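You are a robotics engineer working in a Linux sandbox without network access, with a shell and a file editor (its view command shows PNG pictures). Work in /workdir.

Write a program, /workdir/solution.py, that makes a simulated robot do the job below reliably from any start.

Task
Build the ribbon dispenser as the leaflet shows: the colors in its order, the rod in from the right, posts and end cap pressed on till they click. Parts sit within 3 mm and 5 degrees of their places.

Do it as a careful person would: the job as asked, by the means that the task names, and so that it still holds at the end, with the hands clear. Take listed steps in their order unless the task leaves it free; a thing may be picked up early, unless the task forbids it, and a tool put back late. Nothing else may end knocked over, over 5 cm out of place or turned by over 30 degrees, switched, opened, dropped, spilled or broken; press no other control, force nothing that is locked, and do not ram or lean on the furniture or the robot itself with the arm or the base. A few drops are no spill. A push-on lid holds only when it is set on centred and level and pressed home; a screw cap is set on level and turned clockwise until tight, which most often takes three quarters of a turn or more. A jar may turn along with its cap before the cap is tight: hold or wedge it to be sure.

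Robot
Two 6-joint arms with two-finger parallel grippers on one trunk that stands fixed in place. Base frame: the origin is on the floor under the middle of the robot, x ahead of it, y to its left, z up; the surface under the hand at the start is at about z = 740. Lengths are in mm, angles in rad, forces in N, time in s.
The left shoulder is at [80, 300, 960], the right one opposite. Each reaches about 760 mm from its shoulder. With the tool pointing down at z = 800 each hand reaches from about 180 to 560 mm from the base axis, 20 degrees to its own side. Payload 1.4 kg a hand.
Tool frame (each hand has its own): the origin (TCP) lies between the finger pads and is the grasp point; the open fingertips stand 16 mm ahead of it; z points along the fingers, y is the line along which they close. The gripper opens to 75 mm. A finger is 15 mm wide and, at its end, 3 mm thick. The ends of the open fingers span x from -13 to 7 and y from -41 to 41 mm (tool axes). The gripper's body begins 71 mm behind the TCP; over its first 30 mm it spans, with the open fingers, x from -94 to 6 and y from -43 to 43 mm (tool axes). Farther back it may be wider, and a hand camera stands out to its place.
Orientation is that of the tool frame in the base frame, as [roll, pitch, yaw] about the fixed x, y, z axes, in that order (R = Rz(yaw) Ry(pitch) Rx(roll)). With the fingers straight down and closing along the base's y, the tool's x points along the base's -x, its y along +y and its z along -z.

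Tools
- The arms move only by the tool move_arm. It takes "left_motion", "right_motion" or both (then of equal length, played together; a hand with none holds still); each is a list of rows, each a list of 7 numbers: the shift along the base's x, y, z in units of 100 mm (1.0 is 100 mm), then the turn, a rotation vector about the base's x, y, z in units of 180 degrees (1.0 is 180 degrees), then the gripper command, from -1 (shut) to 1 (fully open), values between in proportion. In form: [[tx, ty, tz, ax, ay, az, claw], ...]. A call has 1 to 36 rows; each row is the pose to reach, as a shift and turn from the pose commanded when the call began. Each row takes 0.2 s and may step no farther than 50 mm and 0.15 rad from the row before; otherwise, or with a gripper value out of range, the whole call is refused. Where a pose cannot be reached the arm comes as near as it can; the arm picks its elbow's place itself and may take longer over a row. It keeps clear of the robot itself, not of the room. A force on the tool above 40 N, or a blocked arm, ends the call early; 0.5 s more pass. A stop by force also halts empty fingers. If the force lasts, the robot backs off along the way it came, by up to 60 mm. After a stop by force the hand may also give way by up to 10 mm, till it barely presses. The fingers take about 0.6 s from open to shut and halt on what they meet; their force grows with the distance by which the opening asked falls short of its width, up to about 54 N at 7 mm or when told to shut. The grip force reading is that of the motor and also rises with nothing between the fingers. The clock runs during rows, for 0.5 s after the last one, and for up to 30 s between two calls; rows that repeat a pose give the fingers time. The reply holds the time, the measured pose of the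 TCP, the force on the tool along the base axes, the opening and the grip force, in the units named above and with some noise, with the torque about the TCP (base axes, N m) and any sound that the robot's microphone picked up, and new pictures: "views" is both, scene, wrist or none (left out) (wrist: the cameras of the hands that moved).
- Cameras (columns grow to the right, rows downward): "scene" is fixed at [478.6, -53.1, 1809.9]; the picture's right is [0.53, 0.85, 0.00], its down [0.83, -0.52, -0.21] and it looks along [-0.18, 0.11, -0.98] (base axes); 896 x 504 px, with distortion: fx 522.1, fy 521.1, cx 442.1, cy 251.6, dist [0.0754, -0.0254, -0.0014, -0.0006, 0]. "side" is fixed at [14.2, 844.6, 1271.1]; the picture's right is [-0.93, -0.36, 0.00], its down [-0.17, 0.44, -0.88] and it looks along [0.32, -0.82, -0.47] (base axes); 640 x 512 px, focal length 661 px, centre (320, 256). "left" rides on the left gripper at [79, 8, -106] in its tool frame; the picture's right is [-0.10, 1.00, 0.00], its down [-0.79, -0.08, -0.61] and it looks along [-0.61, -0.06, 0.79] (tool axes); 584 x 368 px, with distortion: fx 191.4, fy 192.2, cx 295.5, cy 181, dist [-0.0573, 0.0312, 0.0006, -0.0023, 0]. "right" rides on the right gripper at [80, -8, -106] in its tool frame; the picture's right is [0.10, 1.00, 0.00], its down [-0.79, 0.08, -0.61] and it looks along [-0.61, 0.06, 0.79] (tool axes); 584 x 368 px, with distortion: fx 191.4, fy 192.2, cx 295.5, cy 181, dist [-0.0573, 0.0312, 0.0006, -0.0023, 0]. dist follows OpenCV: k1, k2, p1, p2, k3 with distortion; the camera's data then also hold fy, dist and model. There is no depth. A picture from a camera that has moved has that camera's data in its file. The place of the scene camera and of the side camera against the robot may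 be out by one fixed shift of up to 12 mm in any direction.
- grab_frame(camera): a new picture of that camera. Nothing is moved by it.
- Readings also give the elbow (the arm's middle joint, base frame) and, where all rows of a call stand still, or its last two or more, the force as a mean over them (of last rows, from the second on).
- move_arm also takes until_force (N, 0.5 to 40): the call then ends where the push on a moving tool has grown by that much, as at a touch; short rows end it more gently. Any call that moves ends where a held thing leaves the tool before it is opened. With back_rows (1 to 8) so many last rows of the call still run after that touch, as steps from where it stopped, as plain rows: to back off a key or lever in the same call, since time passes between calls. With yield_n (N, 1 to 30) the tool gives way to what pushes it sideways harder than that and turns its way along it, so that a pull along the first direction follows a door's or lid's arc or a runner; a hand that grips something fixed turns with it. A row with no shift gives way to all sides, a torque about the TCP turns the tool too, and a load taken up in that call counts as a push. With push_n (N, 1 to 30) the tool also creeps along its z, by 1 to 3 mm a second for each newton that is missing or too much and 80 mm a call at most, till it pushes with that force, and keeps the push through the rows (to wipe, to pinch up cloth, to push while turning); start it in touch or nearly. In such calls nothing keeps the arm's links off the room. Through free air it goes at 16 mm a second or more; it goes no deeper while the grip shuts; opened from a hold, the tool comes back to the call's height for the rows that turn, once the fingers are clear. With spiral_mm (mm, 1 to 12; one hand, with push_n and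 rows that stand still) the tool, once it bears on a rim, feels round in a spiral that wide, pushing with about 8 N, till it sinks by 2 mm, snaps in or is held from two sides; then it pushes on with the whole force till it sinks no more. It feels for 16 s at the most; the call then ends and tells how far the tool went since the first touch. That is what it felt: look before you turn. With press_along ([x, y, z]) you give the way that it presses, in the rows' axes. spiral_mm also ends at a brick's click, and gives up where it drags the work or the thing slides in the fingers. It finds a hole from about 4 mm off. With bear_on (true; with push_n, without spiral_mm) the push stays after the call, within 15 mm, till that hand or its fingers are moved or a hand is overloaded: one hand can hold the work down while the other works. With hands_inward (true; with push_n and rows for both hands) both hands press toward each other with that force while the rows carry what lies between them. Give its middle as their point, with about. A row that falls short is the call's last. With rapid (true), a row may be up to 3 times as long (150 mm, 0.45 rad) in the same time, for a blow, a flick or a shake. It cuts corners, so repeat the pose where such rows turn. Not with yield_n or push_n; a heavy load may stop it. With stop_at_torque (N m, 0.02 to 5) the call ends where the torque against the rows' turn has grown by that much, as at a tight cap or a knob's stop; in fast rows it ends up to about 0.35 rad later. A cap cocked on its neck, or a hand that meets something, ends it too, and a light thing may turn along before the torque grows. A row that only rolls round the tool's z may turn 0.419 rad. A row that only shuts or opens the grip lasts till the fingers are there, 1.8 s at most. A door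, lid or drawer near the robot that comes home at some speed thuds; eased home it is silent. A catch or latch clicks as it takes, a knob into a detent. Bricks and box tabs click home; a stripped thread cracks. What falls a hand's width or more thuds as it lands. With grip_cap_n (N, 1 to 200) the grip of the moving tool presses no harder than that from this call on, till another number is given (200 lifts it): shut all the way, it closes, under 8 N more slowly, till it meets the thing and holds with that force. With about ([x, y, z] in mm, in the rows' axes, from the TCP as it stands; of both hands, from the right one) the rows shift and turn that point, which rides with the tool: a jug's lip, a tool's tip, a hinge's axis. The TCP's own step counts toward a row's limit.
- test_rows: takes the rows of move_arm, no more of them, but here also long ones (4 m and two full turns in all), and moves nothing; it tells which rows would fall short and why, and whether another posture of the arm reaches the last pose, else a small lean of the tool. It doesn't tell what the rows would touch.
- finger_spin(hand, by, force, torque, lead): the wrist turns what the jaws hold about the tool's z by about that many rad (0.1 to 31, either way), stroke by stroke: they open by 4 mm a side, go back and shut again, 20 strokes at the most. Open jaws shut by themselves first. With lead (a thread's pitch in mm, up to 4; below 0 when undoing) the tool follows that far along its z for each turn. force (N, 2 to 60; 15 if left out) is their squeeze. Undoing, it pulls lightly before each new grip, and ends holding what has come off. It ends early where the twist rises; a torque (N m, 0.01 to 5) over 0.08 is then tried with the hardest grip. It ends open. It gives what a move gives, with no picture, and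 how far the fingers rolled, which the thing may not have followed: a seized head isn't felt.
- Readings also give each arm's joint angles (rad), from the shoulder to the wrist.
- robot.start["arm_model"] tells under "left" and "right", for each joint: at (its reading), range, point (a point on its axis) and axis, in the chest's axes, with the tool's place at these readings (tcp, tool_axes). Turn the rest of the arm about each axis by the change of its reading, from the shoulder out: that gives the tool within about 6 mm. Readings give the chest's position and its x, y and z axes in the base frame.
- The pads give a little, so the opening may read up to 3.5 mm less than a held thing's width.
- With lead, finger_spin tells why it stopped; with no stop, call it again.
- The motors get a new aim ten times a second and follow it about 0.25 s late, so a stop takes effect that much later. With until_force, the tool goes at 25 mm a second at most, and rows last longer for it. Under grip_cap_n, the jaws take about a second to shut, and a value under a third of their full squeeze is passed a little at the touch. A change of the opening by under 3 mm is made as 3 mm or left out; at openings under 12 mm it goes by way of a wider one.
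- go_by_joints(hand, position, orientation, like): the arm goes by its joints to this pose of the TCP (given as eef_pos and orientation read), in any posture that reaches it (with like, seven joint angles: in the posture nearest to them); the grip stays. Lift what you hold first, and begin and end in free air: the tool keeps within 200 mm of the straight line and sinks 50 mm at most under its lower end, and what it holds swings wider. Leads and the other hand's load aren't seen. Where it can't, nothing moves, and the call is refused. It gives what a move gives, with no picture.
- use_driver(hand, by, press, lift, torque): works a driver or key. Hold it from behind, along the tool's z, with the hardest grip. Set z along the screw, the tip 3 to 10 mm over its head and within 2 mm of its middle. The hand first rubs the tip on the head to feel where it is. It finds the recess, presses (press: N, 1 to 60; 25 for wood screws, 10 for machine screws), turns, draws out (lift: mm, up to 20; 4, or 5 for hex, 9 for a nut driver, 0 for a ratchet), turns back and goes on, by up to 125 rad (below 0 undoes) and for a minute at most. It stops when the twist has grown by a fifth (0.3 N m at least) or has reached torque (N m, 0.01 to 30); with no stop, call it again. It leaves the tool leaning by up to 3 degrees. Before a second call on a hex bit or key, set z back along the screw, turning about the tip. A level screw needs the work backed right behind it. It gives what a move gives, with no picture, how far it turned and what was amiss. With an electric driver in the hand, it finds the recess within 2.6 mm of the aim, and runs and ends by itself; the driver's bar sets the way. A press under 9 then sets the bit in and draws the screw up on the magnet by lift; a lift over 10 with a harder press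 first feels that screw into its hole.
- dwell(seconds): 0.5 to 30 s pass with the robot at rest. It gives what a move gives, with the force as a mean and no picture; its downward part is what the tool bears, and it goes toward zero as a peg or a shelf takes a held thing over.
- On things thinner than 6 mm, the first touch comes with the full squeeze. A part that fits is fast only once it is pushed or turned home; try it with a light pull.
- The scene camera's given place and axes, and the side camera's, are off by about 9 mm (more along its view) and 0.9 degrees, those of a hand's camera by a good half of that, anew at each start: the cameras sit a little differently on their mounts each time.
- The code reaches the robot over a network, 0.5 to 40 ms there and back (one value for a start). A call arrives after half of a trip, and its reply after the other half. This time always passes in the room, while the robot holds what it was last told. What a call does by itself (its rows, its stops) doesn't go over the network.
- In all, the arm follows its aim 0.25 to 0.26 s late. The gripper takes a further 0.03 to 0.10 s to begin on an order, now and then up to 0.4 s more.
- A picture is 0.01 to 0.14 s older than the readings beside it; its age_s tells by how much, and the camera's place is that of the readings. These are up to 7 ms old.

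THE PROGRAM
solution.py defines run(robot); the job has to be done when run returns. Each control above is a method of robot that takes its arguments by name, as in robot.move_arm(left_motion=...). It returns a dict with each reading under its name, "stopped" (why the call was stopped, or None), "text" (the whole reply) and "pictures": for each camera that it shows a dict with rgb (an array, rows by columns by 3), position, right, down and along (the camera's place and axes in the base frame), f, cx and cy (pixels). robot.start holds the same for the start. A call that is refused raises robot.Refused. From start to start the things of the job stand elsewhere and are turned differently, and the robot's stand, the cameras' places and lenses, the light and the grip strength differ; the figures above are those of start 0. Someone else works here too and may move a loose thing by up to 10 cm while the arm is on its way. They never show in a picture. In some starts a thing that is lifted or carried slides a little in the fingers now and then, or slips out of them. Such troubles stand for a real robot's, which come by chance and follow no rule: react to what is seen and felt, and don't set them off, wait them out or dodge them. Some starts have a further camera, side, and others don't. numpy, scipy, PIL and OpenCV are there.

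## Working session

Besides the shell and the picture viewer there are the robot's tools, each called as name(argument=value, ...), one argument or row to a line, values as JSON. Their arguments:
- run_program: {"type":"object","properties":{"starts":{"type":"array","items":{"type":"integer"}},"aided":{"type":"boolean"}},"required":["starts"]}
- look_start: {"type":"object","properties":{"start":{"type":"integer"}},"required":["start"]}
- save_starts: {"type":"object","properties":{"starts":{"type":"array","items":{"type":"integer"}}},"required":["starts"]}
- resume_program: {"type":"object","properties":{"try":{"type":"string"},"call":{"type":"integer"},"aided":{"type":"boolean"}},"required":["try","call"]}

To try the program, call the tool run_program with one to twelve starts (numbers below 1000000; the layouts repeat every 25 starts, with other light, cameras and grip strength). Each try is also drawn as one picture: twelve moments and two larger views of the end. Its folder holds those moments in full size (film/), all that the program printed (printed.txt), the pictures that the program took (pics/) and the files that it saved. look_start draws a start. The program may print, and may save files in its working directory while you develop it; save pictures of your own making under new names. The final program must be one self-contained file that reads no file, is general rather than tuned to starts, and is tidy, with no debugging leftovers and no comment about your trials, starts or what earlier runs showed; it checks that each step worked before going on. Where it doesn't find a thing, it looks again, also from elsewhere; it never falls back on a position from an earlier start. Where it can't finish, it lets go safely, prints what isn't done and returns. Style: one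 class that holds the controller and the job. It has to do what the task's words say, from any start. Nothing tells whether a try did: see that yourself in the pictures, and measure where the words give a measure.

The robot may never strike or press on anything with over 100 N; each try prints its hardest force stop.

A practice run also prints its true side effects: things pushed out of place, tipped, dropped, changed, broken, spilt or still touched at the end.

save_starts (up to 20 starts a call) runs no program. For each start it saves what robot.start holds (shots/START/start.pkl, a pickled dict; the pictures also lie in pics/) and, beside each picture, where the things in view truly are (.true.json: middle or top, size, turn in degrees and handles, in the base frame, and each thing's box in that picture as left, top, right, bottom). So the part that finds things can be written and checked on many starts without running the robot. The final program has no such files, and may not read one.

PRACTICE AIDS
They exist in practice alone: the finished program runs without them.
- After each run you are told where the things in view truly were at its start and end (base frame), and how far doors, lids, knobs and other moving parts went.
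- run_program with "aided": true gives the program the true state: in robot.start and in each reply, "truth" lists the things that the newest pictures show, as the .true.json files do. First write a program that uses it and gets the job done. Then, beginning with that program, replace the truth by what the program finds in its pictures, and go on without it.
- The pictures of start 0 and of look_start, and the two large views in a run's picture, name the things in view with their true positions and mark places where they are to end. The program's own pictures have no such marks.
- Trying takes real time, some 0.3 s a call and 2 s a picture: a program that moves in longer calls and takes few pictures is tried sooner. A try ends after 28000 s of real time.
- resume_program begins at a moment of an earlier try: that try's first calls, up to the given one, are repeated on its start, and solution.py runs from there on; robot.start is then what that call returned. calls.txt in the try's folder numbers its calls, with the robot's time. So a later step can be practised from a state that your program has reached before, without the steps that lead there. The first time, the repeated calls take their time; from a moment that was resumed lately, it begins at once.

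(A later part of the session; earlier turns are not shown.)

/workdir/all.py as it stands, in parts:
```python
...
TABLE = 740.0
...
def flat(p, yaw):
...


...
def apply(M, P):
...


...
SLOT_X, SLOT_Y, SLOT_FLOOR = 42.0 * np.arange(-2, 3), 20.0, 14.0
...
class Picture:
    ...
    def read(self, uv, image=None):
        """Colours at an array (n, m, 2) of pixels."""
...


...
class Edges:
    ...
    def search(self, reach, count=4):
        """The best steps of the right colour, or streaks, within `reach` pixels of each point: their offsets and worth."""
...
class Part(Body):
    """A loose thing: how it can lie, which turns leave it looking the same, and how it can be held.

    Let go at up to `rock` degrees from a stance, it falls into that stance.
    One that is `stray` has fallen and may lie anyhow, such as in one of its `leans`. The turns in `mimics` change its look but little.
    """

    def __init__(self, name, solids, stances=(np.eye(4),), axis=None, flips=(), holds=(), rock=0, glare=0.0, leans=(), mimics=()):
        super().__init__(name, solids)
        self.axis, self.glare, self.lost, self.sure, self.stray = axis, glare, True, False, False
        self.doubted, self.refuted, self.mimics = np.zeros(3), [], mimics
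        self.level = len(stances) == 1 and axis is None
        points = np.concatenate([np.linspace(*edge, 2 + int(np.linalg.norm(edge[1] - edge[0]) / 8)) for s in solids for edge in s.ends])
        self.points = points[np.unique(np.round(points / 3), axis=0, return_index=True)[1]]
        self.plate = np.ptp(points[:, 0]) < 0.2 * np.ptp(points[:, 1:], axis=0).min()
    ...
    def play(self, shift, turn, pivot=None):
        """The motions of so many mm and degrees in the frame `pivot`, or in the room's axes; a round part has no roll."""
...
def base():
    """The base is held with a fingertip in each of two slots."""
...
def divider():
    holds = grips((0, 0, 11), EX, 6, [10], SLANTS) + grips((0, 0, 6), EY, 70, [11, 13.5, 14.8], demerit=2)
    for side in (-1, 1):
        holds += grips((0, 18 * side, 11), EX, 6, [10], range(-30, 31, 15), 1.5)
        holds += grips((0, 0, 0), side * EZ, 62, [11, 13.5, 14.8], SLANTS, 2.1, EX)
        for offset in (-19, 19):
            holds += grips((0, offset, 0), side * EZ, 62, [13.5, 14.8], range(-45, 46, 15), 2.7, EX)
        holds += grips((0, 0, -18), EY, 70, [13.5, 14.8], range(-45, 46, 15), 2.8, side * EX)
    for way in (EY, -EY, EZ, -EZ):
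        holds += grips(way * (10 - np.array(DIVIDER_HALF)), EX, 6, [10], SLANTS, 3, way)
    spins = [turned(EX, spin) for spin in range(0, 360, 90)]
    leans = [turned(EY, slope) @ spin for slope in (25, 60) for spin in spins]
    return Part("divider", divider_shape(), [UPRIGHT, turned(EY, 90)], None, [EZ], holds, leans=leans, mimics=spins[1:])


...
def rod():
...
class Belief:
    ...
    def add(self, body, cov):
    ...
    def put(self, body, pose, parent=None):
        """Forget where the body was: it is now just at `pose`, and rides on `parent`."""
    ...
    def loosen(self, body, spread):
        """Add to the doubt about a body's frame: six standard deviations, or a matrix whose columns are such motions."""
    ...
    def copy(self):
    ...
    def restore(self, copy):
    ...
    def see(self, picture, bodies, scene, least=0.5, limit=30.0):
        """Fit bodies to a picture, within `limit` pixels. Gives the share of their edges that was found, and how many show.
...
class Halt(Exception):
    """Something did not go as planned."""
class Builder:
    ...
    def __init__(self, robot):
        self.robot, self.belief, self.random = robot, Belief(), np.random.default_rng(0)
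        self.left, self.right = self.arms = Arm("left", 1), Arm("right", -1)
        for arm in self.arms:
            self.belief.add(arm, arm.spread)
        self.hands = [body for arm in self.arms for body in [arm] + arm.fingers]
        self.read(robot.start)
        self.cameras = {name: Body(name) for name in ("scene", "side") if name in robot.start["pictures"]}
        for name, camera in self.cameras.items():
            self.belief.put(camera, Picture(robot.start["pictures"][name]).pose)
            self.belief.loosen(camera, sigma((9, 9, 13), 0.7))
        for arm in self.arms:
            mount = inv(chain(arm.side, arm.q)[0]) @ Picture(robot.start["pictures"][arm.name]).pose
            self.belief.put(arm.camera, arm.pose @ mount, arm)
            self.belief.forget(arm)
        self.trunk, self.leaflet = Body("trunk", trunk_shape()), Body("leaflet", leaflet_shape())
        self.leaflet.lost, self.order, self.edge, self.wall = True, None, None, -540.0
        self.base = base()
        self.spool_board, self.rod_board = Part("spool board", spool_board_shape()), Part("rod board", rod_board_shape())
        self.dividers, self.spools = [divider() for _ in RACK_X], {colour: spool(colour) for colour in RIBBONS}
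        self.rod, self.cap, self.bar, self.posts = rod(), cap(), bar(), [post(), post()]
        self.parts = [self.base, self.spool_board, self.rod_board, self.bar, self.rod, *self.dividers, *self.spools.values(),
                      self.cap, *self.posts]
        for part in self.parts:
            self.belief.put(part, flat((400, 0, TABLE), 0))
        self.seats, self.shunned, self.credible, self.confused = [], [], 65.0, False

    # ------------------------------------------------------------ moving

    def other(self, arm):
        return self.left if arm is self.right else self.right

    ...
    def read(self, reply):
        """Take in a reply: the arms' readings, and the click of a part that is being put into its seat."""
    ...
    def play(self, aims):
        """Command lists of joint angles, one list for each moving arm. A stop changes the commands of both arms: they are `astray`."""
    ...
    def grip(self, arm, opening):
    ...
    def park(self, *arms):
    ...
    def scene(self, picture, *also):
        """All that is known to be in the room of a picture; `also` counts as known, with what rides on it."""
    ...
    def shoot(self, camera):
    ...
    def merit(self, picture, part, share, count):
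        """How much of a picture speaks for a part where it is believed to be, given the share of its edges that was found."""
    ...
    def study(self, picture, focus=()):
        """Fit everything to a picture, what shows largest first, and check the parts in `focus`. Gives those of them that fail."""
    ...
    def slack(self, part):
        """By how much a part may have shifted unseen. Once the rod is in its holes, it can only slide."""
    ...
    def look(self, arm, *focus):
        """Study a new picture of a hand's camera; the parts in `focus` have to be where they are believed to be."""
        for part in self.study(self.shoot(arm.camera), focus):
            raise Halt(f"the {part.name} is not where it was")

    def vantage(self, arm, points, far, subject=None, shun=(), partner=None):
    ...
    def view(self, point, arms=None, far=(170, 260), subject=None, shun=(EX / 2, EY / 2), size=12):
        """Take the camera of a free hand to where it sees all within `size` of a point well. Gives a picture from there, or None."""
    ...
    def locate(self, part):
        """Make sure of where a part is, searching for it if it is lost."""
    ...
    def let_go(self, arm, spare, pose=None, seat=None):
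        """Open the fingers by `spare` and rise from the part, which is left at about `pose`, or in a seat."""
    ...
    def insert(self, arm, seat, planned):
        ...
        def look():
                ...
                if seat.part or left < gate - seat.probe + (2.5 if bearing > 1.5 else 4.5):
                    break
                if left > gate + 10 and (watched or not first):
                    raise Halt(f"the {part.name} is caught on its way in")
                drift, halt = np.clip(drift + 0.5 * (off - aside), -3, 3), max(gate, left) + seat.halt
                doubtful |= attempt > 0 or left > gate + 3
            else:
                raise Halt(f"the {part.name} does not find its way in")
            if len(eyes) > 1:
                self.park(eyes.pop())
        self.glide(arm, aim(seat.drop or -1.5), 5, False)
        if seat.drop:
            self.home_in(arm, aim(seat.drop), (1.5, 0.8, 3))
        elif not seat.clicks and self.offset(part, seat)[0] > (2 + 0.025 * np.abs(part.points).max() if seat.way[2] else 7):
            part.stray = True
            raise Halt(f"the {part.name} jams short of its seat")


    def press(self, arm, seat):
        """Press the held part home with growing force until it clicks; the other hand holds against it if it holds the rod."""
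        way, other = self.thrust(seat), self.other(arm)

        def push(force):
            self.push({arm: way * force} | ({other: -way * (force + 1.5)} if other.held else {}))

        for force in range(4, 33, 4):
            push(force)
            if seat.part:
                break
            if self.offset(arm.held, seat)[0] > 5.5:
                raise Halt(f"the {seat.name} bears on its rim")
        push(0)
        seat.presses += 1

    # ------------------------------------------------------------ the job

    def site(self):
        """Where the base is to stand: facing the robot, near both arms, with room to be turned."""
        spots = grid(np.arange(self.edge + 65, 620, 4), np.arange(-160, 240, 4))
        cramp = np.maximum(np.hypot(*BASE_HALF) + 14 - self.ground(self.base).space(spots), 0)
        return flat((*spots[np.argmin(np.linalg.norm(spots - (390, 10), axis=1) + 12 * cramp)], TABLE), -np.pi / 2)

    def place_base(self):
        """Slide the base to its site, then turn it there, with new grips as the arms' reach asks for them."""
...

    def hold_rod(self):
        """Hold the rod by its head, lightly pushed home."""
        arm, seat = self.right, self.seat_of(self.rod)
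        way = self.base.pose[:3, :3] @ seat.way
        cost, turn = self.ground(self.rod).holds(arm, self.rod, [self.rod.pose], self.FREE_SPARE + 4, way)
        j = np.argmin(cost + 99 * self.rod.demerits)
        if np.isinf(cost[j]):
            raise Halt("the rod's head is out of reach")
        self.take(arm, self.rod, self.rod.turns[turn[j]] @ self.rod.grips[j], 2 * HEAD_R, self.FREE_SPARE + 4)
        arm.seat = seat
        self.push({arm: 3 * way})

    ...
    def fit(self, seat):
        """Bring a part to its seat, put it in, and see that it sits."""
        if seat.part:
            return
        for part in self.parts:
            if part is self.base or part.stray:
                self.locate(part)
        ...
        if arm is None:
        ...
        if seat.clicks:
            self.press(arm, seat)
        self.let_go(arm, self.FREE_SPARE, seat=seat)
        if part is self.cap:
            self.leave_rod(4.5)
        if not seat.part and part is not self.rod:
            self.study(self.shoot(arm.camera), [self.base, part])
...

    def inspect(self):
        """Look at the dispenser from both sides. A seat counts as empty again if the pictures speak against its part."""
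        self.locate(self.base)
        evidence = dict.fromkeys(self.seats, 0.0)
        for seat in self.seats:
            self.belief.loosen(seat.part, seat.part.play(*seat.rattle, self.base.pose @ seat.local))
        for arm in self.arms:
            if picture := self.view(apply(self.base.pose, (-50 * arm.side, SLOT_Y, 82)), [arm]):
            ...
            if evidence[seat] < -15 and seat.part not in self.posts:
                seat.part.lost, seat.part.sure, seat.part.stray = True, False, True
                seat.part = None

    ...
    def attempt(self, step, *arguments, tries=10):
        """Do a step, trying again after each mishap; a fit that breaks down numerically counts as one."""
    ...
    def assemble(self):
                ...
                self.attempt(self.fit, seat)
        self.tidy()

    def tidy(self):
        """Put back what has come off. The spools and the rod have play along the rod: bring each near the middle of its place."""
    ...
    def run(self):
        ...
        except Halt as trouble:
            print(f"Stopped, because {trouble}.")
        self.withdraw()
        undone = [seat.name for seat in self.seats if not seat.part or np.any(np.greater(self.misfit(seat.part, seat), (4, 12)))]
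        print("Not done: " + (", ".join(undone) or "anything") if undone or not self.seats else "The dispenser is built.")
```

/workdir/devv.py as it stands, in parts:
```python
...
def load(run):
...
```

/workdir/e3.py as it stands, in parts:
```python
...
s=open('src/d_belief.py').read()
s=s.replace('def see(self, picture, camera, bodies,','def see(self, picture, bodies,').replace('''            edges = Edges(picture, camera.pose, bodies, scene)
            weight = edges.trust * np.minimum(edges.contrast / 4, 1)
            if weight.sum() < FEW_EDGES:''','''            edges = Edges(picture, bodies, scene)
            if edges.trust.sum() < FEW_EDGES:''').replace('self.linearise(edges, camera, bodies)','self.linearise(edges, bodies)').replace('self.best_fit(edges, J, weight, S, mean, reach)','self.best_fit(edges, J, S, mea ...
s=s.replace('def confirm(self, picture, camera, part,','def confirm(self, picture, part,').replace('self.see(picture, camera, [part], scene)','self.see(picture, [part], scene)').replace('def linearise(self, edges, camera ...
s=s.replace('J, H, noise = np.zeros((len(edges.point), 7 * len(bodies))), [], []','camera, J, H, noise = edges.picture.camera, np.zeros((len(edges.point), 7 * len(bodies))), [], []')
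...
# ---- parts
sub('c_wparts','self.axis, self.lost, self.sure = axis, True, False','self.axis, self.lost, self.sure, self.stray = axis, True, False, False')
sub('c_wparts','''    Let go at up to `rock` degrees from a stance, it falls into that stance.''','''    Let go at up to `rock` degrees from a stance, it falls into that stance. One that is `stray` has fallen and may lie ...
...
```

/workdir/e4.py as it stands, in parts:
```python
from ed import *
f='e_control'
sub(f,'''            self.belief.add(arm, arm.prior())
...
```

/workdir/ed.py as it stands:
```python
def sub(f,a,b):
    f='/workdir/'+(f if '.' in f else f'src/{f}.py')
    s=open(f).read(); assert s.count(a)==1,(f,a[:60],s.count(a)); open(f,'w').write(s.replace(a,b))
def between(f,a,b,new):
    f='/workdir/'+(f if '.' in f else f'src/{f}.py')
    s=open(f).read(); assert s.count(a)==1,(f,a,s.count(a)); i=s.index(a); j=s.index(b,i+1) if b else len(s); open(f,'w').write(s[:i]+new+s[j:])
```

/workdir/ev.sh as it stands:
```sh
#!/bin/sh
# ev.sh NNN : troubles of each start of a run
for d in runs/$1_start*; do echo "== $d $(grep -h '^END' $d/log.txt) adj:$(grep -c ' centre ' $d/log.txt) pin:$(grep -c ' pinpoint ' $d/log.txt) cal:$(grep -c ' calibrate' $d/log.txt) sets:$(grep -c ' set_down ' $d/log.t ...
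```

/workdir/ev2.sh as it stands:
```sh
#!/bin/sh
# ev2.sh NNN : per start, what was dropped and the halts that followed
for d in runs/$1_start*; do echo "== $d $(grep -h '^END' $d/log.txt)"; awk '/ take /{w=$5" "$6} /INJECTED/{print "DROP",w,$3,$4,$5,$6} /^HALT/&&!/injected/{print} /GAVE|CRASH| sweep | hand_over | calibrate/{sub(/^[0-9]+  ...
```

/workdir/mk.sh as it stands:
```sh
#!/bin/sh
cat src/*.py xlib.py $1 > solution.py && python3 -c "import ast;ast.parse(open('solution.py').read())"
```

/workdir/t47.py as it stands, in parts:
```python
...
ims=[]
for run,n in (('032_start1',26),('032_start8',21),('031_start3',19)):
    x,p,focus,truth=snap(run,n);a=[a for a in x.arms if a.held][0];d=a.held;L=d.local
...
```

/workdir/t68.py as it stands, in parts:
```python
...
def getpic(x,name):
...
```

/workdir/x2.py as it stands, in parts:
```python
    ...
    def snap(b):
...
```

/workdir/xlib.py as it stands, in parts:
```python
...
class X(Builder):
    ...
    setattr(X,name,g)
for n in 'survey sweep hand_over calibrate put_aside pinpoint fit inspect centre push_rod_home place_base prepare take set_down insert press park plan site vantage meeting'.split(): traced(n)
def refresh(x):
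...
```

```bash
cd /workdir && python3 - <<'E'
from ed import *
sub('c_wparts','''    One that is `stray` has fallen and may lie anyhow, such as in one of its `leans`. The turns in `mimics` change its look but little.
''','''    One that is `stray` has fallen and may lie anyhow, such as in one of its `leans`.
    The turns in `mimics` change its look but little; the first one turns it end for end.
''')
sub('c_wparts','for spin in range(0, 360, 90)]','for spin in (0, 180, 90, 270)]')
sub('e_control','''        for part in self.study(self.shoot(arm.camera), focus):
            raise Halt(f"the {part.name} is not where it was")
''','''        picture = self.shoot(arm.camera)
        for part in self.study(picture, focus):
            raise Halt(f"the {part.name} is not where it was")
        for part in focus:
            if part.stray and part.mimics:
                self.check_way_round(picture, part)

    def check_way_round(self, picture, part):
        """Take a part that has fallen to be turned end for end, if a picture clearly speaks for that."""
        before, merits = self.belief.copy(), []
        for turn in (np.eye(4), part.mimics[0]):
            self.belief.restore(before)
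            self.belief.put(part, part.pose @ turn, part.parent)
            self.belief.loosen(part, part.play(0.5, 0.5))
            merits.append(self.merit(picture, part, *self.belief.see(picture, [part], self.scene(picture), limit=4.5)))
        if merits[1] > merits[0] + 15:
            raise Halt(f"the {part.name} is the other way round")
        self.belief.restore(before)
''')
sub('e_control','''            if len(eyes) > 1:
                self.park(eyes.pop())
''','''            if len(eyes) > 1:
                if part is self.rod and attempt > 2:
                    look()
                self.park(eyes.pop())
''')
sub('f_job','''        if seat.part:
            return
        for part in self.parts:
            if part is self.base or part.stray:
                self.locate(part)
''','''        for part in self.parts:
            if part is self.base or part.stray:
                self.locate(part)
        if self.rod in seat.parts and self.rod.stray and self.rod.parent not in self.arms:
            self.inspect()
        if seat is not self.vacant():
            return
''')
sub('f_job','''        """Bring a part to its seat, put it in, and see that it sits."""''','''        """Bring a part to its seat, put it in, and see that it sits. The rod waits if it has knocked a part out of an earlier seat."""''')
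sub('f_job','''            self.press(arm, seat)
        self.let_go(arm, self.FREE_SPARE, seat=seat)
''','''            self.press(arm, seat)
        if part is self.rod:
            self.try_release(arm)
        self.let_go(arm, self.FREE_SPARE, seat=seat)
''')
sub('f_job','''    # ------------------------------------------------------------ the job
''','''    def try_release(self, arm):
        """Open the fingers and shut them again: a part that its seat does not bear is then missed between them."""
        self.grip(arm, arm.width + self.FREE_SPARE)
        self.grip(arm, 0)

    # ------------------------------------------------------------ the job
''')
sub('f_job','''    def hold_rod(self):''','''    def vacant(self):
        """The first seat that is still empty, or None."""
        return next((seat for seat in self.seats if not seat.part), None)

    def hold_rod(self):''')
between('f_job','        evidence = dict.fromkeys','                seat.part.lost, seat.part.sure','''        evidence = {seat: 0.0 for seat in self.seats if seat.part}
        for seat in evidence:
            self.belief.loosen(seat.part, seat.part.play(*seat.rattle, self.base.pose @ seat.local))
        for arm in self.arms:
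            if picture := self.view(apply(self.base.pose, (-50 * arm.side, SLOT_Y, 82)), [arm]):
                self.study(picture, [self.base] + [seat.part for seat in evidence])
                for seat in evidence:
                    share, count = self.belief.see(picture, [seat.part], self.scene(picture), np.inf)
                    evidence[seat] += self.merit(picture, seat.part, share + 0.1, count)
        for seat in evidence:
            if evidence[seat] < -15 and seat.part not in self.posts:
''')
between('f_job','''        for seat in self.seats:
            if not seat.part:
                if self.rod''','        self.tidy()\n','''        for seat in itertools.islice(iter(self.vacant, None), 2 * len(self.seats)):
            if self.rod in seat.parts:
                for post, peg in zip(self.posts, self.seats[-3:-1]):
                    self.attempt(self.prepare, post, peg)
            self.attempt(self.fit, seat)
''')
sub('f_job','''            print(f"Stopped, because {trouble}.")
''','''            print(f"Stopped, because {trouble}.")
            if any(seat.part for seat in self.seats):
                with contextlib.suppress(Halt):
                    self.attempt(self.inspect, tries=2)
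''')
E
cat > t74.py <<'E'
from t68 import *
import re
t=open('runs/045_start84/log.txt').read();n=int(re.search(r'(\d+) \d+s fit end cap',t)[1])
for names in (('594_left','604_right'),('615_left','617_right'),('620_right','622_left'),('629_left','637_right')):
    x=load(f'runs/045_start84/state{n:04d}.pkl');x.belief.put(x.base,flat((387,6,TABLE),-np.pi/2));x.belief.loosen(x.base,x.slack(x.base));ev=0
    for nme in names:
        p=getpic(x,nme);x.study(p,[x.base]+[s.part for s in x.seats if s.part])
        ev=ev+np.array([x.merit(p,s.part,*np.add(x.belief.see(p,[s.part],x.scene(p),np.inf),(.1,0))) for s in x.seats if s.part])
    print(names,x.base.place,ev.round())
x,p,fo,_=snap('032_start8',15);x.study(p,fo)
try: x.check_way_round(p,fo[-1])
except Halt as e: print(e)
x.check_way_round(p,fo[-1])
E
python3 t74.py
```

```text
('594_left', '604_right') [387.57   4.6  739.99] [ -2.  86.  61.  69.  79.  -1. 187.  47. -94.  -7.]
('615_left', '617_right') [390.55   0.04 740.  ] [0. 0. 0. 0. 0. 0. 0. 0. 0. 0.]
('620_right', '622_left') [388.58   4.79 740.  ] [ 72.  51.  36.  -0.  11. 210. 177.  87. -43.  -7.]
('629_left', '637_right') [386.     4.57 739.99] [  0.  94.  60.  17.  49.  19. 176.  47. -91.  11.]
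the divider is the other way round
```

```bash
cd /workdir && cat x7.py && sed -i "s/'survey sweep/'try_release survey sweep/" xlib.py && ./mk.sh
```

```text
# ---- injected drops
DROP=dict(divider=0.1,spool=0.45,rod=0.6,cap=0.6,post=0.3,bar=0.6)
RNG=np.random.default_rng()
_get=Spy.__getattr__
def _getattr(s,name):
    f=_get(s,name)
    if name!='move_arm': return f
    def g(**k):
        job=s.__dict__.pop('armed',None)
        if not job: return f(**k)
        hand,width=job;rows=k[hand+'_motion'];i=int(RNG.integers(min(2,len(rows)-1),len(rows)))
        rows=[list(r) for r in rows[:i+3]];rows+=[list(rows[-1])]*max(0,i+3-len(rows))
        for r in rows[i:]: r[6]=min((width+8)/37.5-1,1)
        f(**{**k,hand+'_motion':rows[:36]});r=f(views='none',**{hand+'_motion':[[0]*6+[-1]]*2})
        say('INJECTED at',np.round(r[hand+'_eef_pos']),'row',i,'width',r[hand+'_grip_width']);return dict(r,stopped='injected drop')
    return g
Spy.__getattr__=_getattr
_follow=X.follow
def follow(s,arm,path,free=True):
    part=arm.held;who=sys._getframe(1).f_code.co_name
    if part and not part.level and not arm.seat and not getattr(part,'tested',0) and (who=='travel' or who=='glide' and RNG.random()<0.15):
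        part.tested=1
        if RNG.random()<DROP[part.name.split()[-1]]: s.robot.armed=(arm.name,arm.width);s.victim=part
    _follow(s,arm,path,free)
X.follow=follow
_attempt=X.attempt
def attempt(s,step,*a,**k):
    try: return _attempt(s,step,*a,**k)
    except Halt as e:
        if step.__name__!='g' or not a or not isinstance(a[-1],Seat): raise
        seat=a[-1];bad=[p for p in s.parts if p.stray or p.lost] or [p for p in seat.parts if all(p is not t.part for t in s.seats)][:1]
        say('GAVE UP',seat.name,e,[(p.name,p.place.round()) for p in bad]);print('GAVE UP',seat.name,e)
        for arm in s.arms:
            if arm.held: s.let_go(arm,10)
        for p in bad: p.stray=False;p.sure=True
        if len(a)==1: seat.part=next((p for p in bad if p in seat.parts),seat.parts[0])
        if seat.name in('divider','rod') and len(s.seats)>5: 
            for t in s.seats[5 if seat.name=='divider' else 10:11]: t.part=t.part or t.parts[0]
X.attempt=attempt
```

run_program(
  starts=[92,93,94,95,96,97],
)

```text
start 92: the program ran to its end; ended at 686 s after 390 calls; force stops 0; side effects: none; picture: runs/046_start92/film.png
truly, at the start (base frame, mm): dispenser base middle [563.0, 12.0, 758.0], turned -7.0 degrees; white divider middle [486.0, 416.0, 779.0], turned -99.0 degrees; white divider middle [478.0, 370.0, 779.0], turned -99.0 degrees; white divider middle [471.0, 325.0, 779.0], turned -99.0 degrees; white divider middle [464.0, 280.0, 779.0], turned -99.0 degrees; white divider middle [456.0, 234.0, 779.0], turned -99.0 degrees; pink ribbon spool middle [580.0, 275.0, 776.0], turned -9.0 degrees; green ribbon spool middle [570.0, 211.0, 776.0], turned -9.0 degrees; yellow ribbon spool middle [601.0, 401.0, 776.0], turned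 -9.0 degrees; purple ribbon spool middle [591.0, 338.0, 776.0], turned -9.0 degrees; spool rod middle [628.0, -227.0, 764.0], turned -157.0 degrees; dark guide bar middle [567.0, -251.0, 760.0], turned -67.0 degrees; rod end cap middle [526.0, -350.0, 759.0], turned 23.0 degrees; brass guide post middle [482.0, -249.0, 756.0], turned -42.0 degrees; brass guide post middle [535.0, -281.0, 756.0], turned -160.0 degrees; rod board middle [562.0, -253.0, 752.0], turned -67.0 degrees
truly, at the end (base frame, mm): dispenser base middle [457.0, 9.0, 758.0], turned -89.0 degrees; white divider middle [479.0, -73.0, 785.0], turned -89.0 degrees; white divider middle [478.0, -33.0, 785.0], turned -89.0 degrees; white divider middle [477.0, 10.0, 785.0], turned -89.0 degrees; white divider middle [476.0, 52.0, 785.0], turned -89.0 degrees; white divider middle [475.0, 94.0, 785.0], turned -89.0 degrees; pink ribbon spool middle [476.0, 73.0, 794.0], turned -179.0 degrees; green ribbon spool middle [478.0, 31.0, 794.0], turned -179.0 degrees; yellow ribbon spool middle [478.0, -10.0, 794.0], turned -179.0 degrees; purple ribbon spool middle [479.0, -51.0, 794.0], turned 1.0 degrees; spool rod middle [476.0, 11.0, 794.0], turned -179.0 degrees; dark guide bar middle [410.0, 9.0, 791.0], turned -89.0 degrees; rod end cap middle [474.0, 112.0, 794.0], turned -179.0 degrees; brass guide post middle [408.0, 92.0, 781.0], turned -93.0 degrees; brass guide post middle [411.0, -76.0, 781.0], turned -141.0 degrees; rod board middle [562.0, -253.0, 752.0], turned -67.0 degrees
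The dispenser is built.

start 93: the program ran to its end; ended at 762 s after 422 calls; force stops 0; side effects: none; picture: runs/046_start93/film.png
truly, at the start (base frame, mm): dispenser base middle [470.0, 27.0, 758.0], turned -127.0 degrees; white divider middle [348.0, 429.0, 779.0], turned -91.0 degrees; white divider middle [347.0, 383.0, 779.0], turned -91.0 degrees; white divider middle [346.0, 337.0, 779.0], turned -91.0 degrees; white divider middle [345.0, 291.0, 779.0], turned -91.0 degrees; white divider middle [345.0, 245.0, 779.0], turned -91.0 degrees; pink ribbon spool middle [462.0, 303.0, 776.0], turned -1.0 degrees; green ribbon spool middle [460.0, 239.0, 776.0], turned -1.0 degrees; yellow ribbon spool middle [464.0, 431.0, 776.0], turned -1.0 degrees; purple ribbon spool middle [463.0, 367.0, 776.0], turned -1.0 degrees; spool rod middle [517.0, -287.0, 764.0], turned -169.0 degrees; dark guide bar middle [452.0, -298.0, 760.0], turned -79.0 degrees; rod end cap middle [392.0, -386.0, 759.0], turned 11.0 degrees; brass guide post middle [356.0, -252.0, 756.0], turned -33.0 degrees; brass guide post middle [370.0, -316.0, 756.0], turned -11.0 degrees; rod board middle [447.0, -299.0, 752.0], turned -79.0 degrees
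truly, at the end (base frame, mm): dispenser base middle [405.0, 6.0, 758.0], turned -91.0 degrees; white divider middle [423.0, -77.0, 785.0], turned -91.0 degrees; white divider middle [424.0, -37.0, 785.0], turned -91.0 degrees; white divider middle [425.0, 5.0, 785.0], turned -91.0 degrees; white divider middle [426.0, 48.0, 785.0], turned -91.0 degrees; white divider middle [427.0, 89.0, 785.0], turned -91.0 degrees; pink ribbon spool middle [426.0, 70.0, 794.0], turned -1.0 degrees; green ribbon spool middle [424.0, 27.0, 794.0], turned -1.0 degrees; yellow ribbon spool middle [423.0, -16.0, 794.0], turned -1.0 degrees; purple ribbon spool middle [424.0, -56.0, 794.0], turned 0.0 degrees; spool rod middle [424.0, 6.0, 794.0], turned 179.0 degrees; dark guide bar middle [357.0, 7.0, 791.0], turned 89.0 degrees; rod end cap middle [426.0, 107.0, 794.0], turned -1.0 degrees; brass guide post middle [358.0, 90.0, 781.0], turned 122.0 degrees; brass guide post middle [355.0, -78.0, 781.0], turned -90.0 degrees; rod board middle [447.0, -300.0, 752.0], turned -79.0 degrees
The dispenser is built.

start 94: the program ran to its end; ended at 788 s after 456 calls; force stops 0; side effects: none; picture: runs/046_start94/film.png
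truly, at the start (base frame, mm): dispenser base middle [536.0, 67.0, 758.0], turned 148.0 degrees; white divider middle [494.0, 458.0, 779.0], turned -98.0 degrees; white divider middle [487.0, 412.0, 779.0], turned -98.0 degrees; white divider middle [480.0, 367.0, 779.0], turned -98.0 degrees; white divider middle [473.0, 321.0, 779.0], turned -98.0 degrees; white divider middle [467.0, 276.0, 779.0], turned -98.0 degrees; pink ribbon spool middle [590.0, 318.0, 776.0], turned -8.0 degrees; green ribbon spool middle [581.0, 255.0, 776.0], turned -8.0 degrees; yellow ribbon spool middle [609.0, 445.0, 776.0], turned -8.0 degrees; purple ribbon spool middle [599.0, 381.0, 776.0], turned -8.0 degrees; spool rod middle [617.0, -220.0, 764.0], turned -171.0 degrees; dark guide bar middle [552.0, -230.0, 760.0], turned -81.0 degrees; rod end cap middle [490.0, -316.0, 759.0], turned 9.0 degrees; brass guide post middle [465.0, -162.0, 763.0], turned 99.0 degrees; brass guide post middle [477.0, -215.0, 756.0], turned 136.0 degrees; rod board middle [547.0, -230.0, 752.0], turned -81.0 degrees
truly, at the end (base frame, mm): dispenser base middle [469.0, 39.0, 758.0], turned -92.0 degrees; white divider middle [492.0, 121.0, 785.0], turned -92.0 degrees; white divider middle [487.0, -4.0, 785.0], turned -92.0 degrees; white divider middle [488.0, 38.0, 785.0], turned -92.0 degrees; white divider middle [490.0, 80.0, 785.0], turned -92.0 degrees; white divider middle [485.0, -45.0, 785.0], turned -92.0 degrees; pink ribbon spool middle [491.0, 101.0, 794.0], turned 178.0 degrees; green ribbon spool middle [491.0, 59.0, 794.0], turned 178.0 degrees; yellow ribbon spool middle [488.0, 18.0, 794.0], turned 178.0 degrees; purple ribbon spool middle [486.0, -23.0, 794.0],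 turned -2.0 degrees; spool rod middle [488.0, 39.0, 794.0], turned 178.0 degrees; dark guide bar middle [421.0, 41.0, 791.0], turned 88.0 degrees; rod end cap middle [491.0, 140.0, 794.0], turned 178.0 degrees; brass guide post middle [424.0, 124.0, 781.0], turned 178.0 degrees; brass guide post middle [418.0, -44.0, 781.0], turned 97.0 degrees; rod board middle [547.0, -231.0, 752.0], turned -81.0 degrees
The dispenser is built.

start 95: the program ran to its end; ended at 635 s after 381 calls; force stops 0; side effects: none; picture: runs/046_start95/film.png
truly, at the start (base frame, mm): dispenser base middle [471.0, 181.0, 758.0], turned 159.0 degrees; white divider middle [346.0, 575.0, 779.0], turned -81.0 degrees; white divider middle [354.0, 529.0, 779.0], turned -81.0 degrees; white divider middle [361.0, 484.0, 779.0], turned -81.0 degrees; white divider middle [369.0, 439.0, 779.0], turned -81.0 degrees; white divider middle [376.0, 393.0, 779.0], turned -81.0 degrees; pink ribbon spool middle [481.0, 471.0, 776.0], turned 9.0 degrees; green ribbon spool middle [491.0, 408.0, 776.0], turned 9.0 degrees; yellow ribbon spool middle [460.0, 598.0, 776.0], turned 9.0 degrees; purple ribbon spool middle [471.0, 534.0, 776.0], turned 9.0 degrees; spool rod middle [520.0, -130.0, 764.0], turned -172.0 degrees; dark guide bar middle [454.0, -138.0, 760.0], turned -82.0 degrees; rod end cap middle [390.0, -223.0, 759.0], turned 8.0 degrees; brass guide post middle [374.0, -100.0, 756.0], turned 174.0 degrees; brass guide post middle [402.0, -133.0, 756.0], turned 8.0 degrees; spool board middle [416.0, 493.0, 750.0], turned -81.0 degrees
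truly, at the end (base frame, mm): dispenser base middle [376.0, 118.0, 758.0], turned -95.0 degrees; white divider middle [388.0, 33.0, 785.0], turned -95.0 degrees; white divider middle [392.0, 75.0, 785.0], turned -95.0 degrees; white divider middle [395.0, 117.0, 785.0], turned -95.0 degrees; white divider middle [399.0, 159.0, 785.0], turned -95.0 degrees; white divider middle [402.0, 199.0, 785.0], turned -95.0 degrees; pink ribbon spool middle [401.0, 179.0, 794.0], turned 175.0 degrees; green ribbon spool middle [396.0, 137.0, 794.0], turned -5.0 degrees; yellow ribbon spool middle [394.0, 96.0, 794.0], turned 175.0 degrees; purple ribbon spool middle [391.0, 55.0, 794.0], turned 175.0 degrees; spool rod middle [394.0, 116.0, 794.0], turned 175.0 degrees; dark guide bar middle [328.0, 123.0, 791.0], turned -95.0 degrees; rod end cap middle [403.0, 217.0, 794.0], turned 175.0 degrees; brass guide post middle [321.0, 39.0, 781.0], turned 25.0 degrees; brass guide post middle [335.0, 206.0, 781.0], turned -105.0 degrees; spool board middle [416.0, 493.0, 750.0], turned -81.0 degrees
The dispenser is built.

start 96: the program ran to its end; ended at 759 s after 413 calls; force stops 0; side effects: none; picture: runs/046_start96/film.png
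truly, at the start (base frame, mm): dispenser base middle [399.0, -51.0, 758.0], turned -99.0 degrees; white divider middle [266.0, 356.0, 779.0], turned -91.0 degrees; white divider middle [266.0, 310.0, 779.0], turned -91.0 degrees; white divider middle [265.0, 264.0, 779.0], turned -91.0 degrees; white divider middle [264.0, 218.0, 779.0], turned -91.0 degrees; white divider middle [263.0, 172.0, 779.0], turned -91.0 degrees; pink ribbon spool middle [380.0, 230.0, 776.0], turned -1.0 degrees; green ribbon spool middle [379.0, 166.0, 776.0], turned -1.0 degrees; yellow ribbon spool middle [382.0, 358.0, 776.0], turned -1.0 degrees; purple ribbon spool middle [381.0, 294.0, 776.0], turned -1.0 degrees; spool rod middle [428.0, -318.0, 764.0], turned -177.0 degrees; dark guide bar middle [363.0, -321.0, 760.0], turned -87.0 degrees; rod end cap middle [292.0, -400.0, 759.0], turned 3.0 degrees; brass guide post middle [249.0, -243.0, 756.0], turned -162.0 degrees; brass guide post middle [302.0, -284.0, 756.0], turned -27.0 degrees; spool board middle [320.0, 263.0, 750.0], turned -91.0 degrees
truly, at the end (base frame, mm): dispenser base middle [398.0, -14.0, 758.0], turned -91.0 degrees; white divider middle [417.0, -97.0, 785.0], turned -91.0 degrees; white divider middle [418.0, -56.0, 785.0], turned -91.0 degrees; white divider middle [418.0, -14.0, 785.0], turned -91.0 degrees; white divider middle [419.0, 28.0, 785.0], turned -91.0 degrees; white divider middle [419.0, 70.0, 785.0], turned -91.0 degrees; pink ribbon spool middle [420.0, 48.0, 794.0], turned -1.0 degrees; green ribbon spool middle [419.0, 7.0, 794.0], turned -1.0 degrees; yellow ribbon spool middle [417.0, -35.0, 794.0], turned -1.0 degrees; purple ribbon spool middle [418.0, -75.0, 794.0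], turned -1.0 degrees; spool rod middle [417.0, -13.0, 794.0], turned 179.0 degrees; dark guide bar middle [350.0, -13.0, 791.0], turned 89.0 degrees; rod end cap middle [419.0, 88.0, 794.0], turned -1.0 degrees; brass guide post middle [349.0, -97.0, 781.0], turned -164.0 degrees; brass guide post middle [352.0, 71.0, 781.0], turned 169.0 degrees; rod board middle [358.0, -321.0, 752.0], turned -87.0 degrees
The dispenser is built.

start 97: the program ran to its end; ended at 609 s after 356 calls; force stops 0; side effects: none; picture: runs/046_start97/film.png
truly, at the start (base frame, mm): dispenser base middle [403.0, -40.0, 758.0], turned 148.0 degrees; white divider middle [369.0, 361.0, 779.0], turned -92.0 degrees; white divider middle [368.0, 315.0, 779.0], turned -92.0 degrees; white divider middle [366.0, 269.0, 779.0], turned -92.0 degrees; white divider middle [365.0, 223.0, 779.0], turned -92.0 degrees; white divider middle [364.0, 177.0, 779.0], turned -92.0 degrees; pink ribbon spool middle [481.0, 234.0, 776.0], turned -2.0 degrees; green ribbon spool middle [479.0, 170.0, 776.0], turned -2.0 degrees; yellow ribbon spool middle [485.0, 362.0, 776.0], turned -2.0 degrees; purple ribbon spool middle [483.0, 298.0, 776.0], turned -2.0 degrees; spool rod middle [510.0, -317.0, 764.0], turned -169.0 degrees; dark guide bar middle [446.0, -328.0, 760.0], turned -79.0 degrees; rod end cap middle [386.0, -417.0, 759.0], turned 11.0 degrees; brass guide post middle [337.0, -268.0, 756.0], turned 45.0 degrees; brass guide post middle [349.0, -302.0, 756.0], turned 1.0 degrees; rod board middle [441.0, -329.0, 752.0], turned -79.0 degrees
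truly, at the end (base frame, mm): dispenser base middle [410.0, -4.0, 758.0], turned -90.0 degrees; white divider middle [428.0, -87.0, 785.0], turned -90.0 degrees; white divider middle [429.0, -47.0, 785.0], turned -90.0 degrees; white divider middle [429.0, -4.0, 785.0], turned -91.0 degrees; white divider middle [430.0, 37.0, 785.0], turned -91.0 degrees; white divider middle [430.0, 79.0, 785.0], turned -91.0 degrees; pink ribbon spool middle [429.0, 58.0, 794.0], turned 0.0 degrees; green ribbon spool middle [431.0, 17.0, 794.0], turned 180.0 degrees; yellow ribbon spool middle [430.0, -25.0, 794.0], turned 0.0 degrees; purple ribbon spool middle [429.0, -67.0, 794.0], turned 0.0 degrees; spool rod middle [429.0, -4.0, 794.0], turned 180.0 degrees; dark guide bar middle [362.0, -4.0, 791.0], turned 89.0 degrees; rod end cap middle [430.0, 97.0, 794.0], turned -1.0 degrees; brass guide post middle [361.0, -88.0, 781.0], turned 70.0 degrees; brass guide post middle [362.0, 80.0, 781.0], turned 98.0 degrees; rod board middle [440.0, -330.0, 752.0], turned -79.0 degrees
The dispenser is built.
```

```bash
cd /workdir && cp -r src src_046 && ./ev.sh 046 && grep -h -A1 try_release runs/046_*/log.txt | grep shut | tr '\n' ' '; ls runs | cut -c1-3 | uniq -c | tail -16 | tr '\n' ' '; ./ev2.sh 034 10
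```

```text
== runs/046_start92 END 14 93 pictures, cpu 67 odd [11, 15] 268 MB adj:0 pin:0 cal:3 sets:3
== runs/046_start93 END 14 98 pictures, cpu 80 odd [11, 13] 287 MB adj:2 pin:2 cal:1 sets:6
HALT the post is not where it was
== runs/046_start94 END 14 107 pictures, cpu 78 odd [15, 17] 360 MB adj:0 pin:2 cal:1 sets:2
   ! 53 stopped in row 5 (left hand): the held thing left the tool; the commanded pose is now the measured one
HALT stopped in row 5 (left hand): the held thing left the tool; the commanded pose is now the measured one
   ! 107 stopped in row 11 (left hand): the held thing left the tool; the commanded pose is now the measured one
HALT stopped in row 11 (left hand): the held thing left the tool; the commanded pose is now the measured one
== runs/046_start95 END 14 83 pictures, cpu 49 odd [15, 18] 268 MB adj:0 pin:0 cal:1 sets:3
== runs/046_start96 END 14 101 pictures, cpu 81 odd [35, 24] 274 MB adj:2 pin:1 cal:1 sets:4
HALT the divider jams short of its seat
HALT a part has slipped out of the fingers
== runs/046_start97 END 14 81 pictures, cpu 52 odd [12, 14] 276 MB adj:0 pin:0 cal:1 sets:3
    shut 20.3 55.6     shut 20.6 54.0     shut 20.3 56.8     shut 20.4 57.2     shut 20.7 58.0     shut 20.6 53.0       2 031       6 032       6 033       6 034       8 035      10 036       1 037      12 038       1 039       1 040       1 041       8 042       8 043      10 044       1 045       6 046 == runs/034_start14 END 14 107 pictures, cpu 149 odd [32, 27]
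      1 calibrate
      1 DROP pink spool [414. 223. 891.] row
      1 DROP post [331. -18. 807.] row
      1 DROP rod [ 405. -149. 815.]
      1 DROP end cap [292. -99. 820.] row
      1 DROP bar [347. 170. 826.] row
== runs/034_start15 END 14 117 pictures, cpu 109 odd [17, 14]
      1 calibrate
      1 HALT the divider jams short of its seat
      1 DROP pink spool [464. 327. 890.] row
      1 DROP rod [ 568. -188. 798.]
      1 DROP end cap [508. -48. 816.] row
== runs/034_start2 END 14 199 pictures, cpu 176 odd [18, 16]
      1 calibrate
      1 DROP divider [434. 291. 900.] row
      1 hand_over left divider
      1 DROP yellow spool [483. 296. 892.] row
      1 DROP purple spool [482. 131. 896.] row
      7 HALT the purple spool is nowhere to be seen
      1 GAVE UP purple spool the purple spool is nowhere to be seen [('purple spool', array([481.,
      1 DROP post [ 340. -239. 788.]
      1 DROP bar [385. -82. 856.] row
      1 sweep bar
== runs/034_start20 END 14 133 pictures, cpu 151 odd [11, 17]
      1 calibrate
      1 HALT the base lies otherwise than was thought
      1 DROP divider [406. 310. 887.] row
      1 hand_over left divider
      1 DROP green spool [394. 151. 901.] row
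      1 hand_over right green spool
      1 HALT the green spool was held awkwardly
      1 DROP purple spool [393. 68. 897.] row
      1 DROP post [341. 269. 899.] row
      1 DROP rod [ 446. -201. 808.]
== runs/034_start5 END 14 111 pictures, cpu 144 odd [18, 11]
      1 calibrate
      1 HALT the divider has slid in the fingers
      1 HALT stopped in row 5 (right hand): the held thing left the tool; the commanded pose is no
      1 DROP rod [ 374. -297. 802.]
      1 DROP end cap [ 306. -141. 819.]
      1 sweep end cap
      2 HALT no hand can get at the end cap
      1 GAVE UP end cap no hand can get at the end cap [('end cap', array([434.,  36., 780.]))]
      1 DROP bar [ 454. -146. 858.]
== runs/034_start9 END 14 100 pictures, cpu 99 odd [29, 40]
      1 calibrate
      1 HALT the divider jams short of its seat
      1 DROP rod [ 493. -366. 800.]
      1 DROP end cap [ 354. -246. 822.]
```

```bash
cd /workdir && sed -e 's/^DROP=.*/DROP=dict(divider=0.35,spool=0.0,rod=1,cap=0.0,post=0.0,bar=0.0)/' -e '/^_attempt=/,$d' x7.py > x15.py && cat >> x15.py <<'E'
_fit=X.fit
def fit(s,seat):
    if seat.name=='post': raise Halt('test stop')
    return _fit(s,seat)
X.fit=fit
E
./mk.sh x15.py
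```

```text
(no output)
```

run_program(
  starts=[9,3,21,12],
  aided=true,
)

```text
start 9: the program ran to its end; ended at 799 s after 432 calls; force stops 0; side effects: none; picture: runs/047_start9/film.png
truly, at the start (base frame, mm): dispenser base middle [494.0, 25.0, 758.0], turned 146.0 degrees; white divider middle [326.0, 391.0, 779.0], turned -87.0 degrees; white divider middle [329.0, 346.0, 779.0], turned -87.0 degrees; white divider middle [331.0, 300.0, 779.0], turned -87.0 degrees; white divider middle [334.0, 254.0, 779.0], turned -87.0 degrees; white divider middle [336.0, 208.0, 779.0], turned -87.0 degrees; pink ribbon spool middle [449.0, 274.0, 776.0], turned 3.0 degrees; green ribbon spool middle [452.0, 210.0, 776.0], turned 3.0 degrees; yellow ribbon spool middle [441.0, 402.0, 776.0], turned 3.0 degrees; purple ribbon spool middle [445.0, 338.0, 776.0], turned 3.0 degrees; spool rod middle [518.0, -291.0, 764.0], turned -168.0 degrees; dark guide bar middle [453.0, -303.0, 760.0], turned -78.0 degrees; rod end cap middle [394.0, -391.0, 759.0], turned 12.0 degrees; brass guide post middle [341.0, -237.0, 756.0], turned 115.0 degrees; brass guide post middle [378.0, -288.0, 756.0], turned -86.0 degrees; spool board middle [386.0, 303.0, 750.0], turned -87.0 degrees
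truly, at the end (base frame, mm): dispenser base middle [383.0, 9.0, 758.0], turned -89.0 degrees; white divider middle [403.0, -33.0, 785.0], turned -89.0 degrees; white divider middle [402.0, 9.0, 785.0], turned -89.0 degrees; white divider middle [403.0, -73.0, 785.0], turned 91.0 degrees; white divider middle [402.0, 52.0, 785.0], turned -89.0 degrees; white divider middle [402.0, 94.0, 785.0], turned -89.0 degrees; pink ribbon spool middle [402.0, 73.0, 794.0], turned 1.0 degrees; green ribbon spool middle [403.0, 30.0, 794.0], turned -179.0 degrees; yellow ribbon spool middle [404.0, -11.0, 794.0], turned -179.0 degrees; purple ribbon spool middle [404.0, -52.0, 794.0], turned 1.0 degrees; spool rod middle [402.0, 11.0, 794.0], turned 1.0 degrees; dark guide bar middle [453.0, -303.0, 760.0], turned -79.0 degrees; rod end cap middle [401.0, 112.0, 794.0], turned -174.0 degrees; brass guide post middle [316.0, -166.0, 755.0], turned -58.0 degrees; brass guide post middle [350.0, -324.0, 763.0], turned -111.0 degrees; rod board middle [448.0, -304.0, 752.0], turned -79.0 degrees
Stopped, because test stop.
Not done: post, post, bar

start 3: the program ran to its end; ended at 659 s after 379 calls; force stops 0; side effects: none; picture: runs/047_start3/film.png
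truly, at the start (base frame, mm): dispenser base middle [348.0, -13.0, 758.0], turned -165.0 degrees; white divider middle [258.0, 431.0, 779.0], turned -89.0 degrees; white divider middle [259.0, 385.0, 779.0], turned -89.0 degrees; white divider middle [260.0, 339.0, 779.0], turned -89.0 degrees; white divider middle [261.0, 293.0, 779.0], turned -89.0 degrees; white divider middle [263.0, 247.0, 779.0], turned -89.0 degrees; pink ribbon spool middle [377.0, 310.0, 776.0], turned 1.0 degrees; green ribbon spool middle [379.0, 246.0, 776.0], turned 1.0 degrees; yellow ribbon spool middle [374.0, 438.0, 776.0], turned 1.0 degrees; purple ribbon spool middle [375.0, 374.0, 776.0], turned 1.0 degrees; spool rod middle [433.0, -279.0, 764.0], turned -179.0 degrees; dark guide bar middle [367.0, -279.0, 760.0], turned -89.0 degrees; rod end cap middle [293.0, -355.0, 759.0], turned 1.0 degrees; brass guide post middle [267.0, -227.0, 756.0], turned -12.0 degrees; brass guide post middle [289.0, -250.0, 756.0], turned 37.0 degrees; spool board middle [315.0, 340.0, 750.0], turned -89.0 degrees
truly, at the end (base frame, mm): dispenser base middle [394.0, 8.0, 758.0], turned -90.0 degrees; white divider middle [414.0, -74.0, 785.0], turned -90.0 degrees; white divider middle [413.0, -34.0, 785.0], turned -90.0 degrees; white divider middle [413.0, 8.0, 785.0], turned -90.0 degrees; white divider middle [413.0, 50.0, 785.0], turned -89.0 degrees; white divider middle [413.0, 92.0, 785.0], turned -90.0 degrees; pink ribbon spool middle [413.0, 72.0, 794.0], turned 0.0 degrees; green ribbon spool middle [413.0, 31.0, 794.0], turned 0.0 degrees; yellow ribbon spool middle [414.0, -11.0, 794.0], turned 0.0 degrees; purple ribbon spool middle [415.0, -54.0, 794.0], turned 1.0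 degrees; spool rod middle [413.0, 10.0, 794.0], turned 1.0 degrees; dark guide bar middle [367.0, -279.0, 760.0], turned -89.0 degrees; rod end cap middle [411.0, 111.0, 794.0], turned 1.0 degrees; brass guide post middle [291.0, 64.0, 755.0], turned -96.0 degrees; brass guide post middle [305.0, -161.0, 763.0], turned -74.0 degrees; rod board middle [362.0, -279.0, 752.0], turned -89.0 degrees
Stopped, because test stop.
Not done: post, post, bar

start 21: the program ran to its end; ended at 831 s after 445 calls; force stops 0; side effects: none; picture: runs/047_start21/film.png
truly, at the start (base frame, mm): dispenser base middle [399.0, -51.0, 758.0], turned -99.0 degrees; white divider middle [267.0, 356.0, 779.0], turned -91.0 degrees; white divider middle [266.0, 310.0, 779.0], turned -91.0 degrees; white divider middle [265.0, 264.0, 779.0], turned -91.0 degrees; white divider middle [264.0, 218.0, 779.0], turned -91.0 degrees; white divider middle [263.0, 172.0, 779.0], turned -91.0 degrees; pink ribbon spool middle [380.0, 230.0, 776.0], turned -1.0 degrees; green ribbon spool middle [379.0, 166.0, 776.0], turned -1.0 degrees; yellow ribbon spool middle [383.0, 358.0, 776.0], turned -1.0 degrees; purple ribbon spool middle [381.0, 294.0, 776.0], turned -1.0 degrees; spool rod middle [428.0, -318.0, 764.0], turned -177.0 degrees; dark guide bar middle [363.0, -321.0, 760.0], turned -87.0 degrees; rod end cap middle [292.0, -400.0, 759.0], turned 3.0 degrees; brass guide post middle [249.0, -243.0, 756.0], turned -162.0 degrees; brass guide post middle [302.0, -284.0, 756.0], turned -27.0 degrees; spool board middle [320.0, 263.0, 750.0], turned -91.0 degrees
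truly, at the end (base frame, mm): dispenser base middle [402.0, -11.0, 758.0], turned -91.0 degrees; white divider middle [420.0, -52.0, 785.0], turned -91.0 degrees; white divider middle [419.0, -93.0, 785.0], turned 89.0 degrees; white divider middle [421.0, -11.0, 785.0], turned -91.0 degrees; white divider middle [422.0, 31.0, 785.0], turned -91.0 degrees; white divider middle [423.0, 73.0, 785.0], turned -91.0 degrees; pink ribbon spool middle [423.0, 52.0, 794.0], turned -1.0 degrees; green ribbon spool middle [422.0, 10.0, 794.0], turned -1.0 degrees; yellow ribbon spool middle [422.0, -32.0, 794.0], turned -1.0 degrees; purple ribbon spool middle [421.0, -73.0, 794.0], turned -1.0 degrees; spool rod middle [420.0, -9.0, 794.0], turned 179.0 degrees; dark guide bar middle [362.0, -321.0, 760.0], turned -87.0 degrees; rod end cap middle [423.0, 91.0, 794.0], turned -1.0 degrees; brass guide post middle [312.0, -208.0, 763.0], turned 117.0 degrees; brass guide post middle [306.0, 44.0, 755.0], turned -121.0 degrees; rod board middle [357.0, -321.0, 752.0], turned -87.0 degrees
Stopped, because test stop.
Not done: post, post, bar

start 12: the program ran to its end; ended at 757 s after 416 calls; force stops 0; side effects: none; picture: runs/047_start12/film.png
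truly, at the start (base frame, mm): dispenser base middle [348.0, 60.0, 758.0], turned 133.0 degrees; white divider middle [322.0, 479.0, 779.0], turned -86.0 degrees; white divider middle [325.0, 433.0, 779.0], turned -86.0 degrees; white divider middle [328.0, 387.0, 779.0], turned -86.0 degrees; white divider middle [331.0, 342.0, 779.0], turned -86.0 degrees; white divider middle [334.0, 296.0, 779.0], turned -86.0 degrees; pink ribbon spool middle [446.0, 363.0, 776.0], turned 4.0 degrees; green ribbon spool middle [450.0, 299.0, 776.0], turned 4.0 degrees; yellow ribbon spool middle [437.0, 491.0, 776.0], turned 4.0 degrees; purple ribbon spool middle [442.0, 427.0, 776.0], turned 4.0 degrees; spool rod middle [488.0, -238.0, 764.0], turned -180.0 degrees; dark guide bar middle [422.0, -238.0, 760.0], turned -90.0 degrees; rod end cap middle [347.0, -313.0, 759.0], turned 0.0 degrees; brass guide post middle [347.0, -158.0, 763.0], turned 90.0 degrees; brass guide post middle [348.0, -198.0, 756.0], turned -162.0 degrees; spool board middle [383.0, 391.0, 750.0], turned -86.0 degrees
truly, at the end (base frame, mm): dispenser base middle [391.0, 37.0, 758.0], turned -88.0 degrees; white divider middle [413.0, -45.0, 785.0], turned -88.0 degrees; white divider middle [412.0, -5.0, 785.0], turned -89.0 degrees; white divider middle [411.0, 38.0, 785.0], turned -89.0 degrees; white divider middle [410.0, 79.0, 785.0], turned -89.0 degrees; white divider middle [408.0, 122.0, 785.0], turned -88.0 degrees; pink ribbon spool middle [409.0, 101.0, 794.0], turned 2.0 degrees; green ribbon spool middle [411.0, 60.0, 794.0], turned -178.0 degrees; yellow ribbon spool middle [412.0, 17.0, 794.0], turned -178.0 degrees; purple ribbon spool middle [413.0, -23.0, 794.0], turned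 2.0 degrees; spool rod middle [410.0, 39.0, 794.0], turned -179.0 degrees; dark guide bar middle [423.0, -240.0, 760.0], turned -91.0 degrees; rod end cap middle [407.0, 140.0, 794.0], turned 1.0 degrees; brass guide post middle [349.0, -160.0, 763.0], turned 89.0 degrees; brass guide post middle [317.0, -116.0, 763.0], turned 134.0 degrees; spool board middle [383.0, 391.0, 750.0], turned -86.0 degrees
Stopped, because test stop.
Not done: post, post, bar
```

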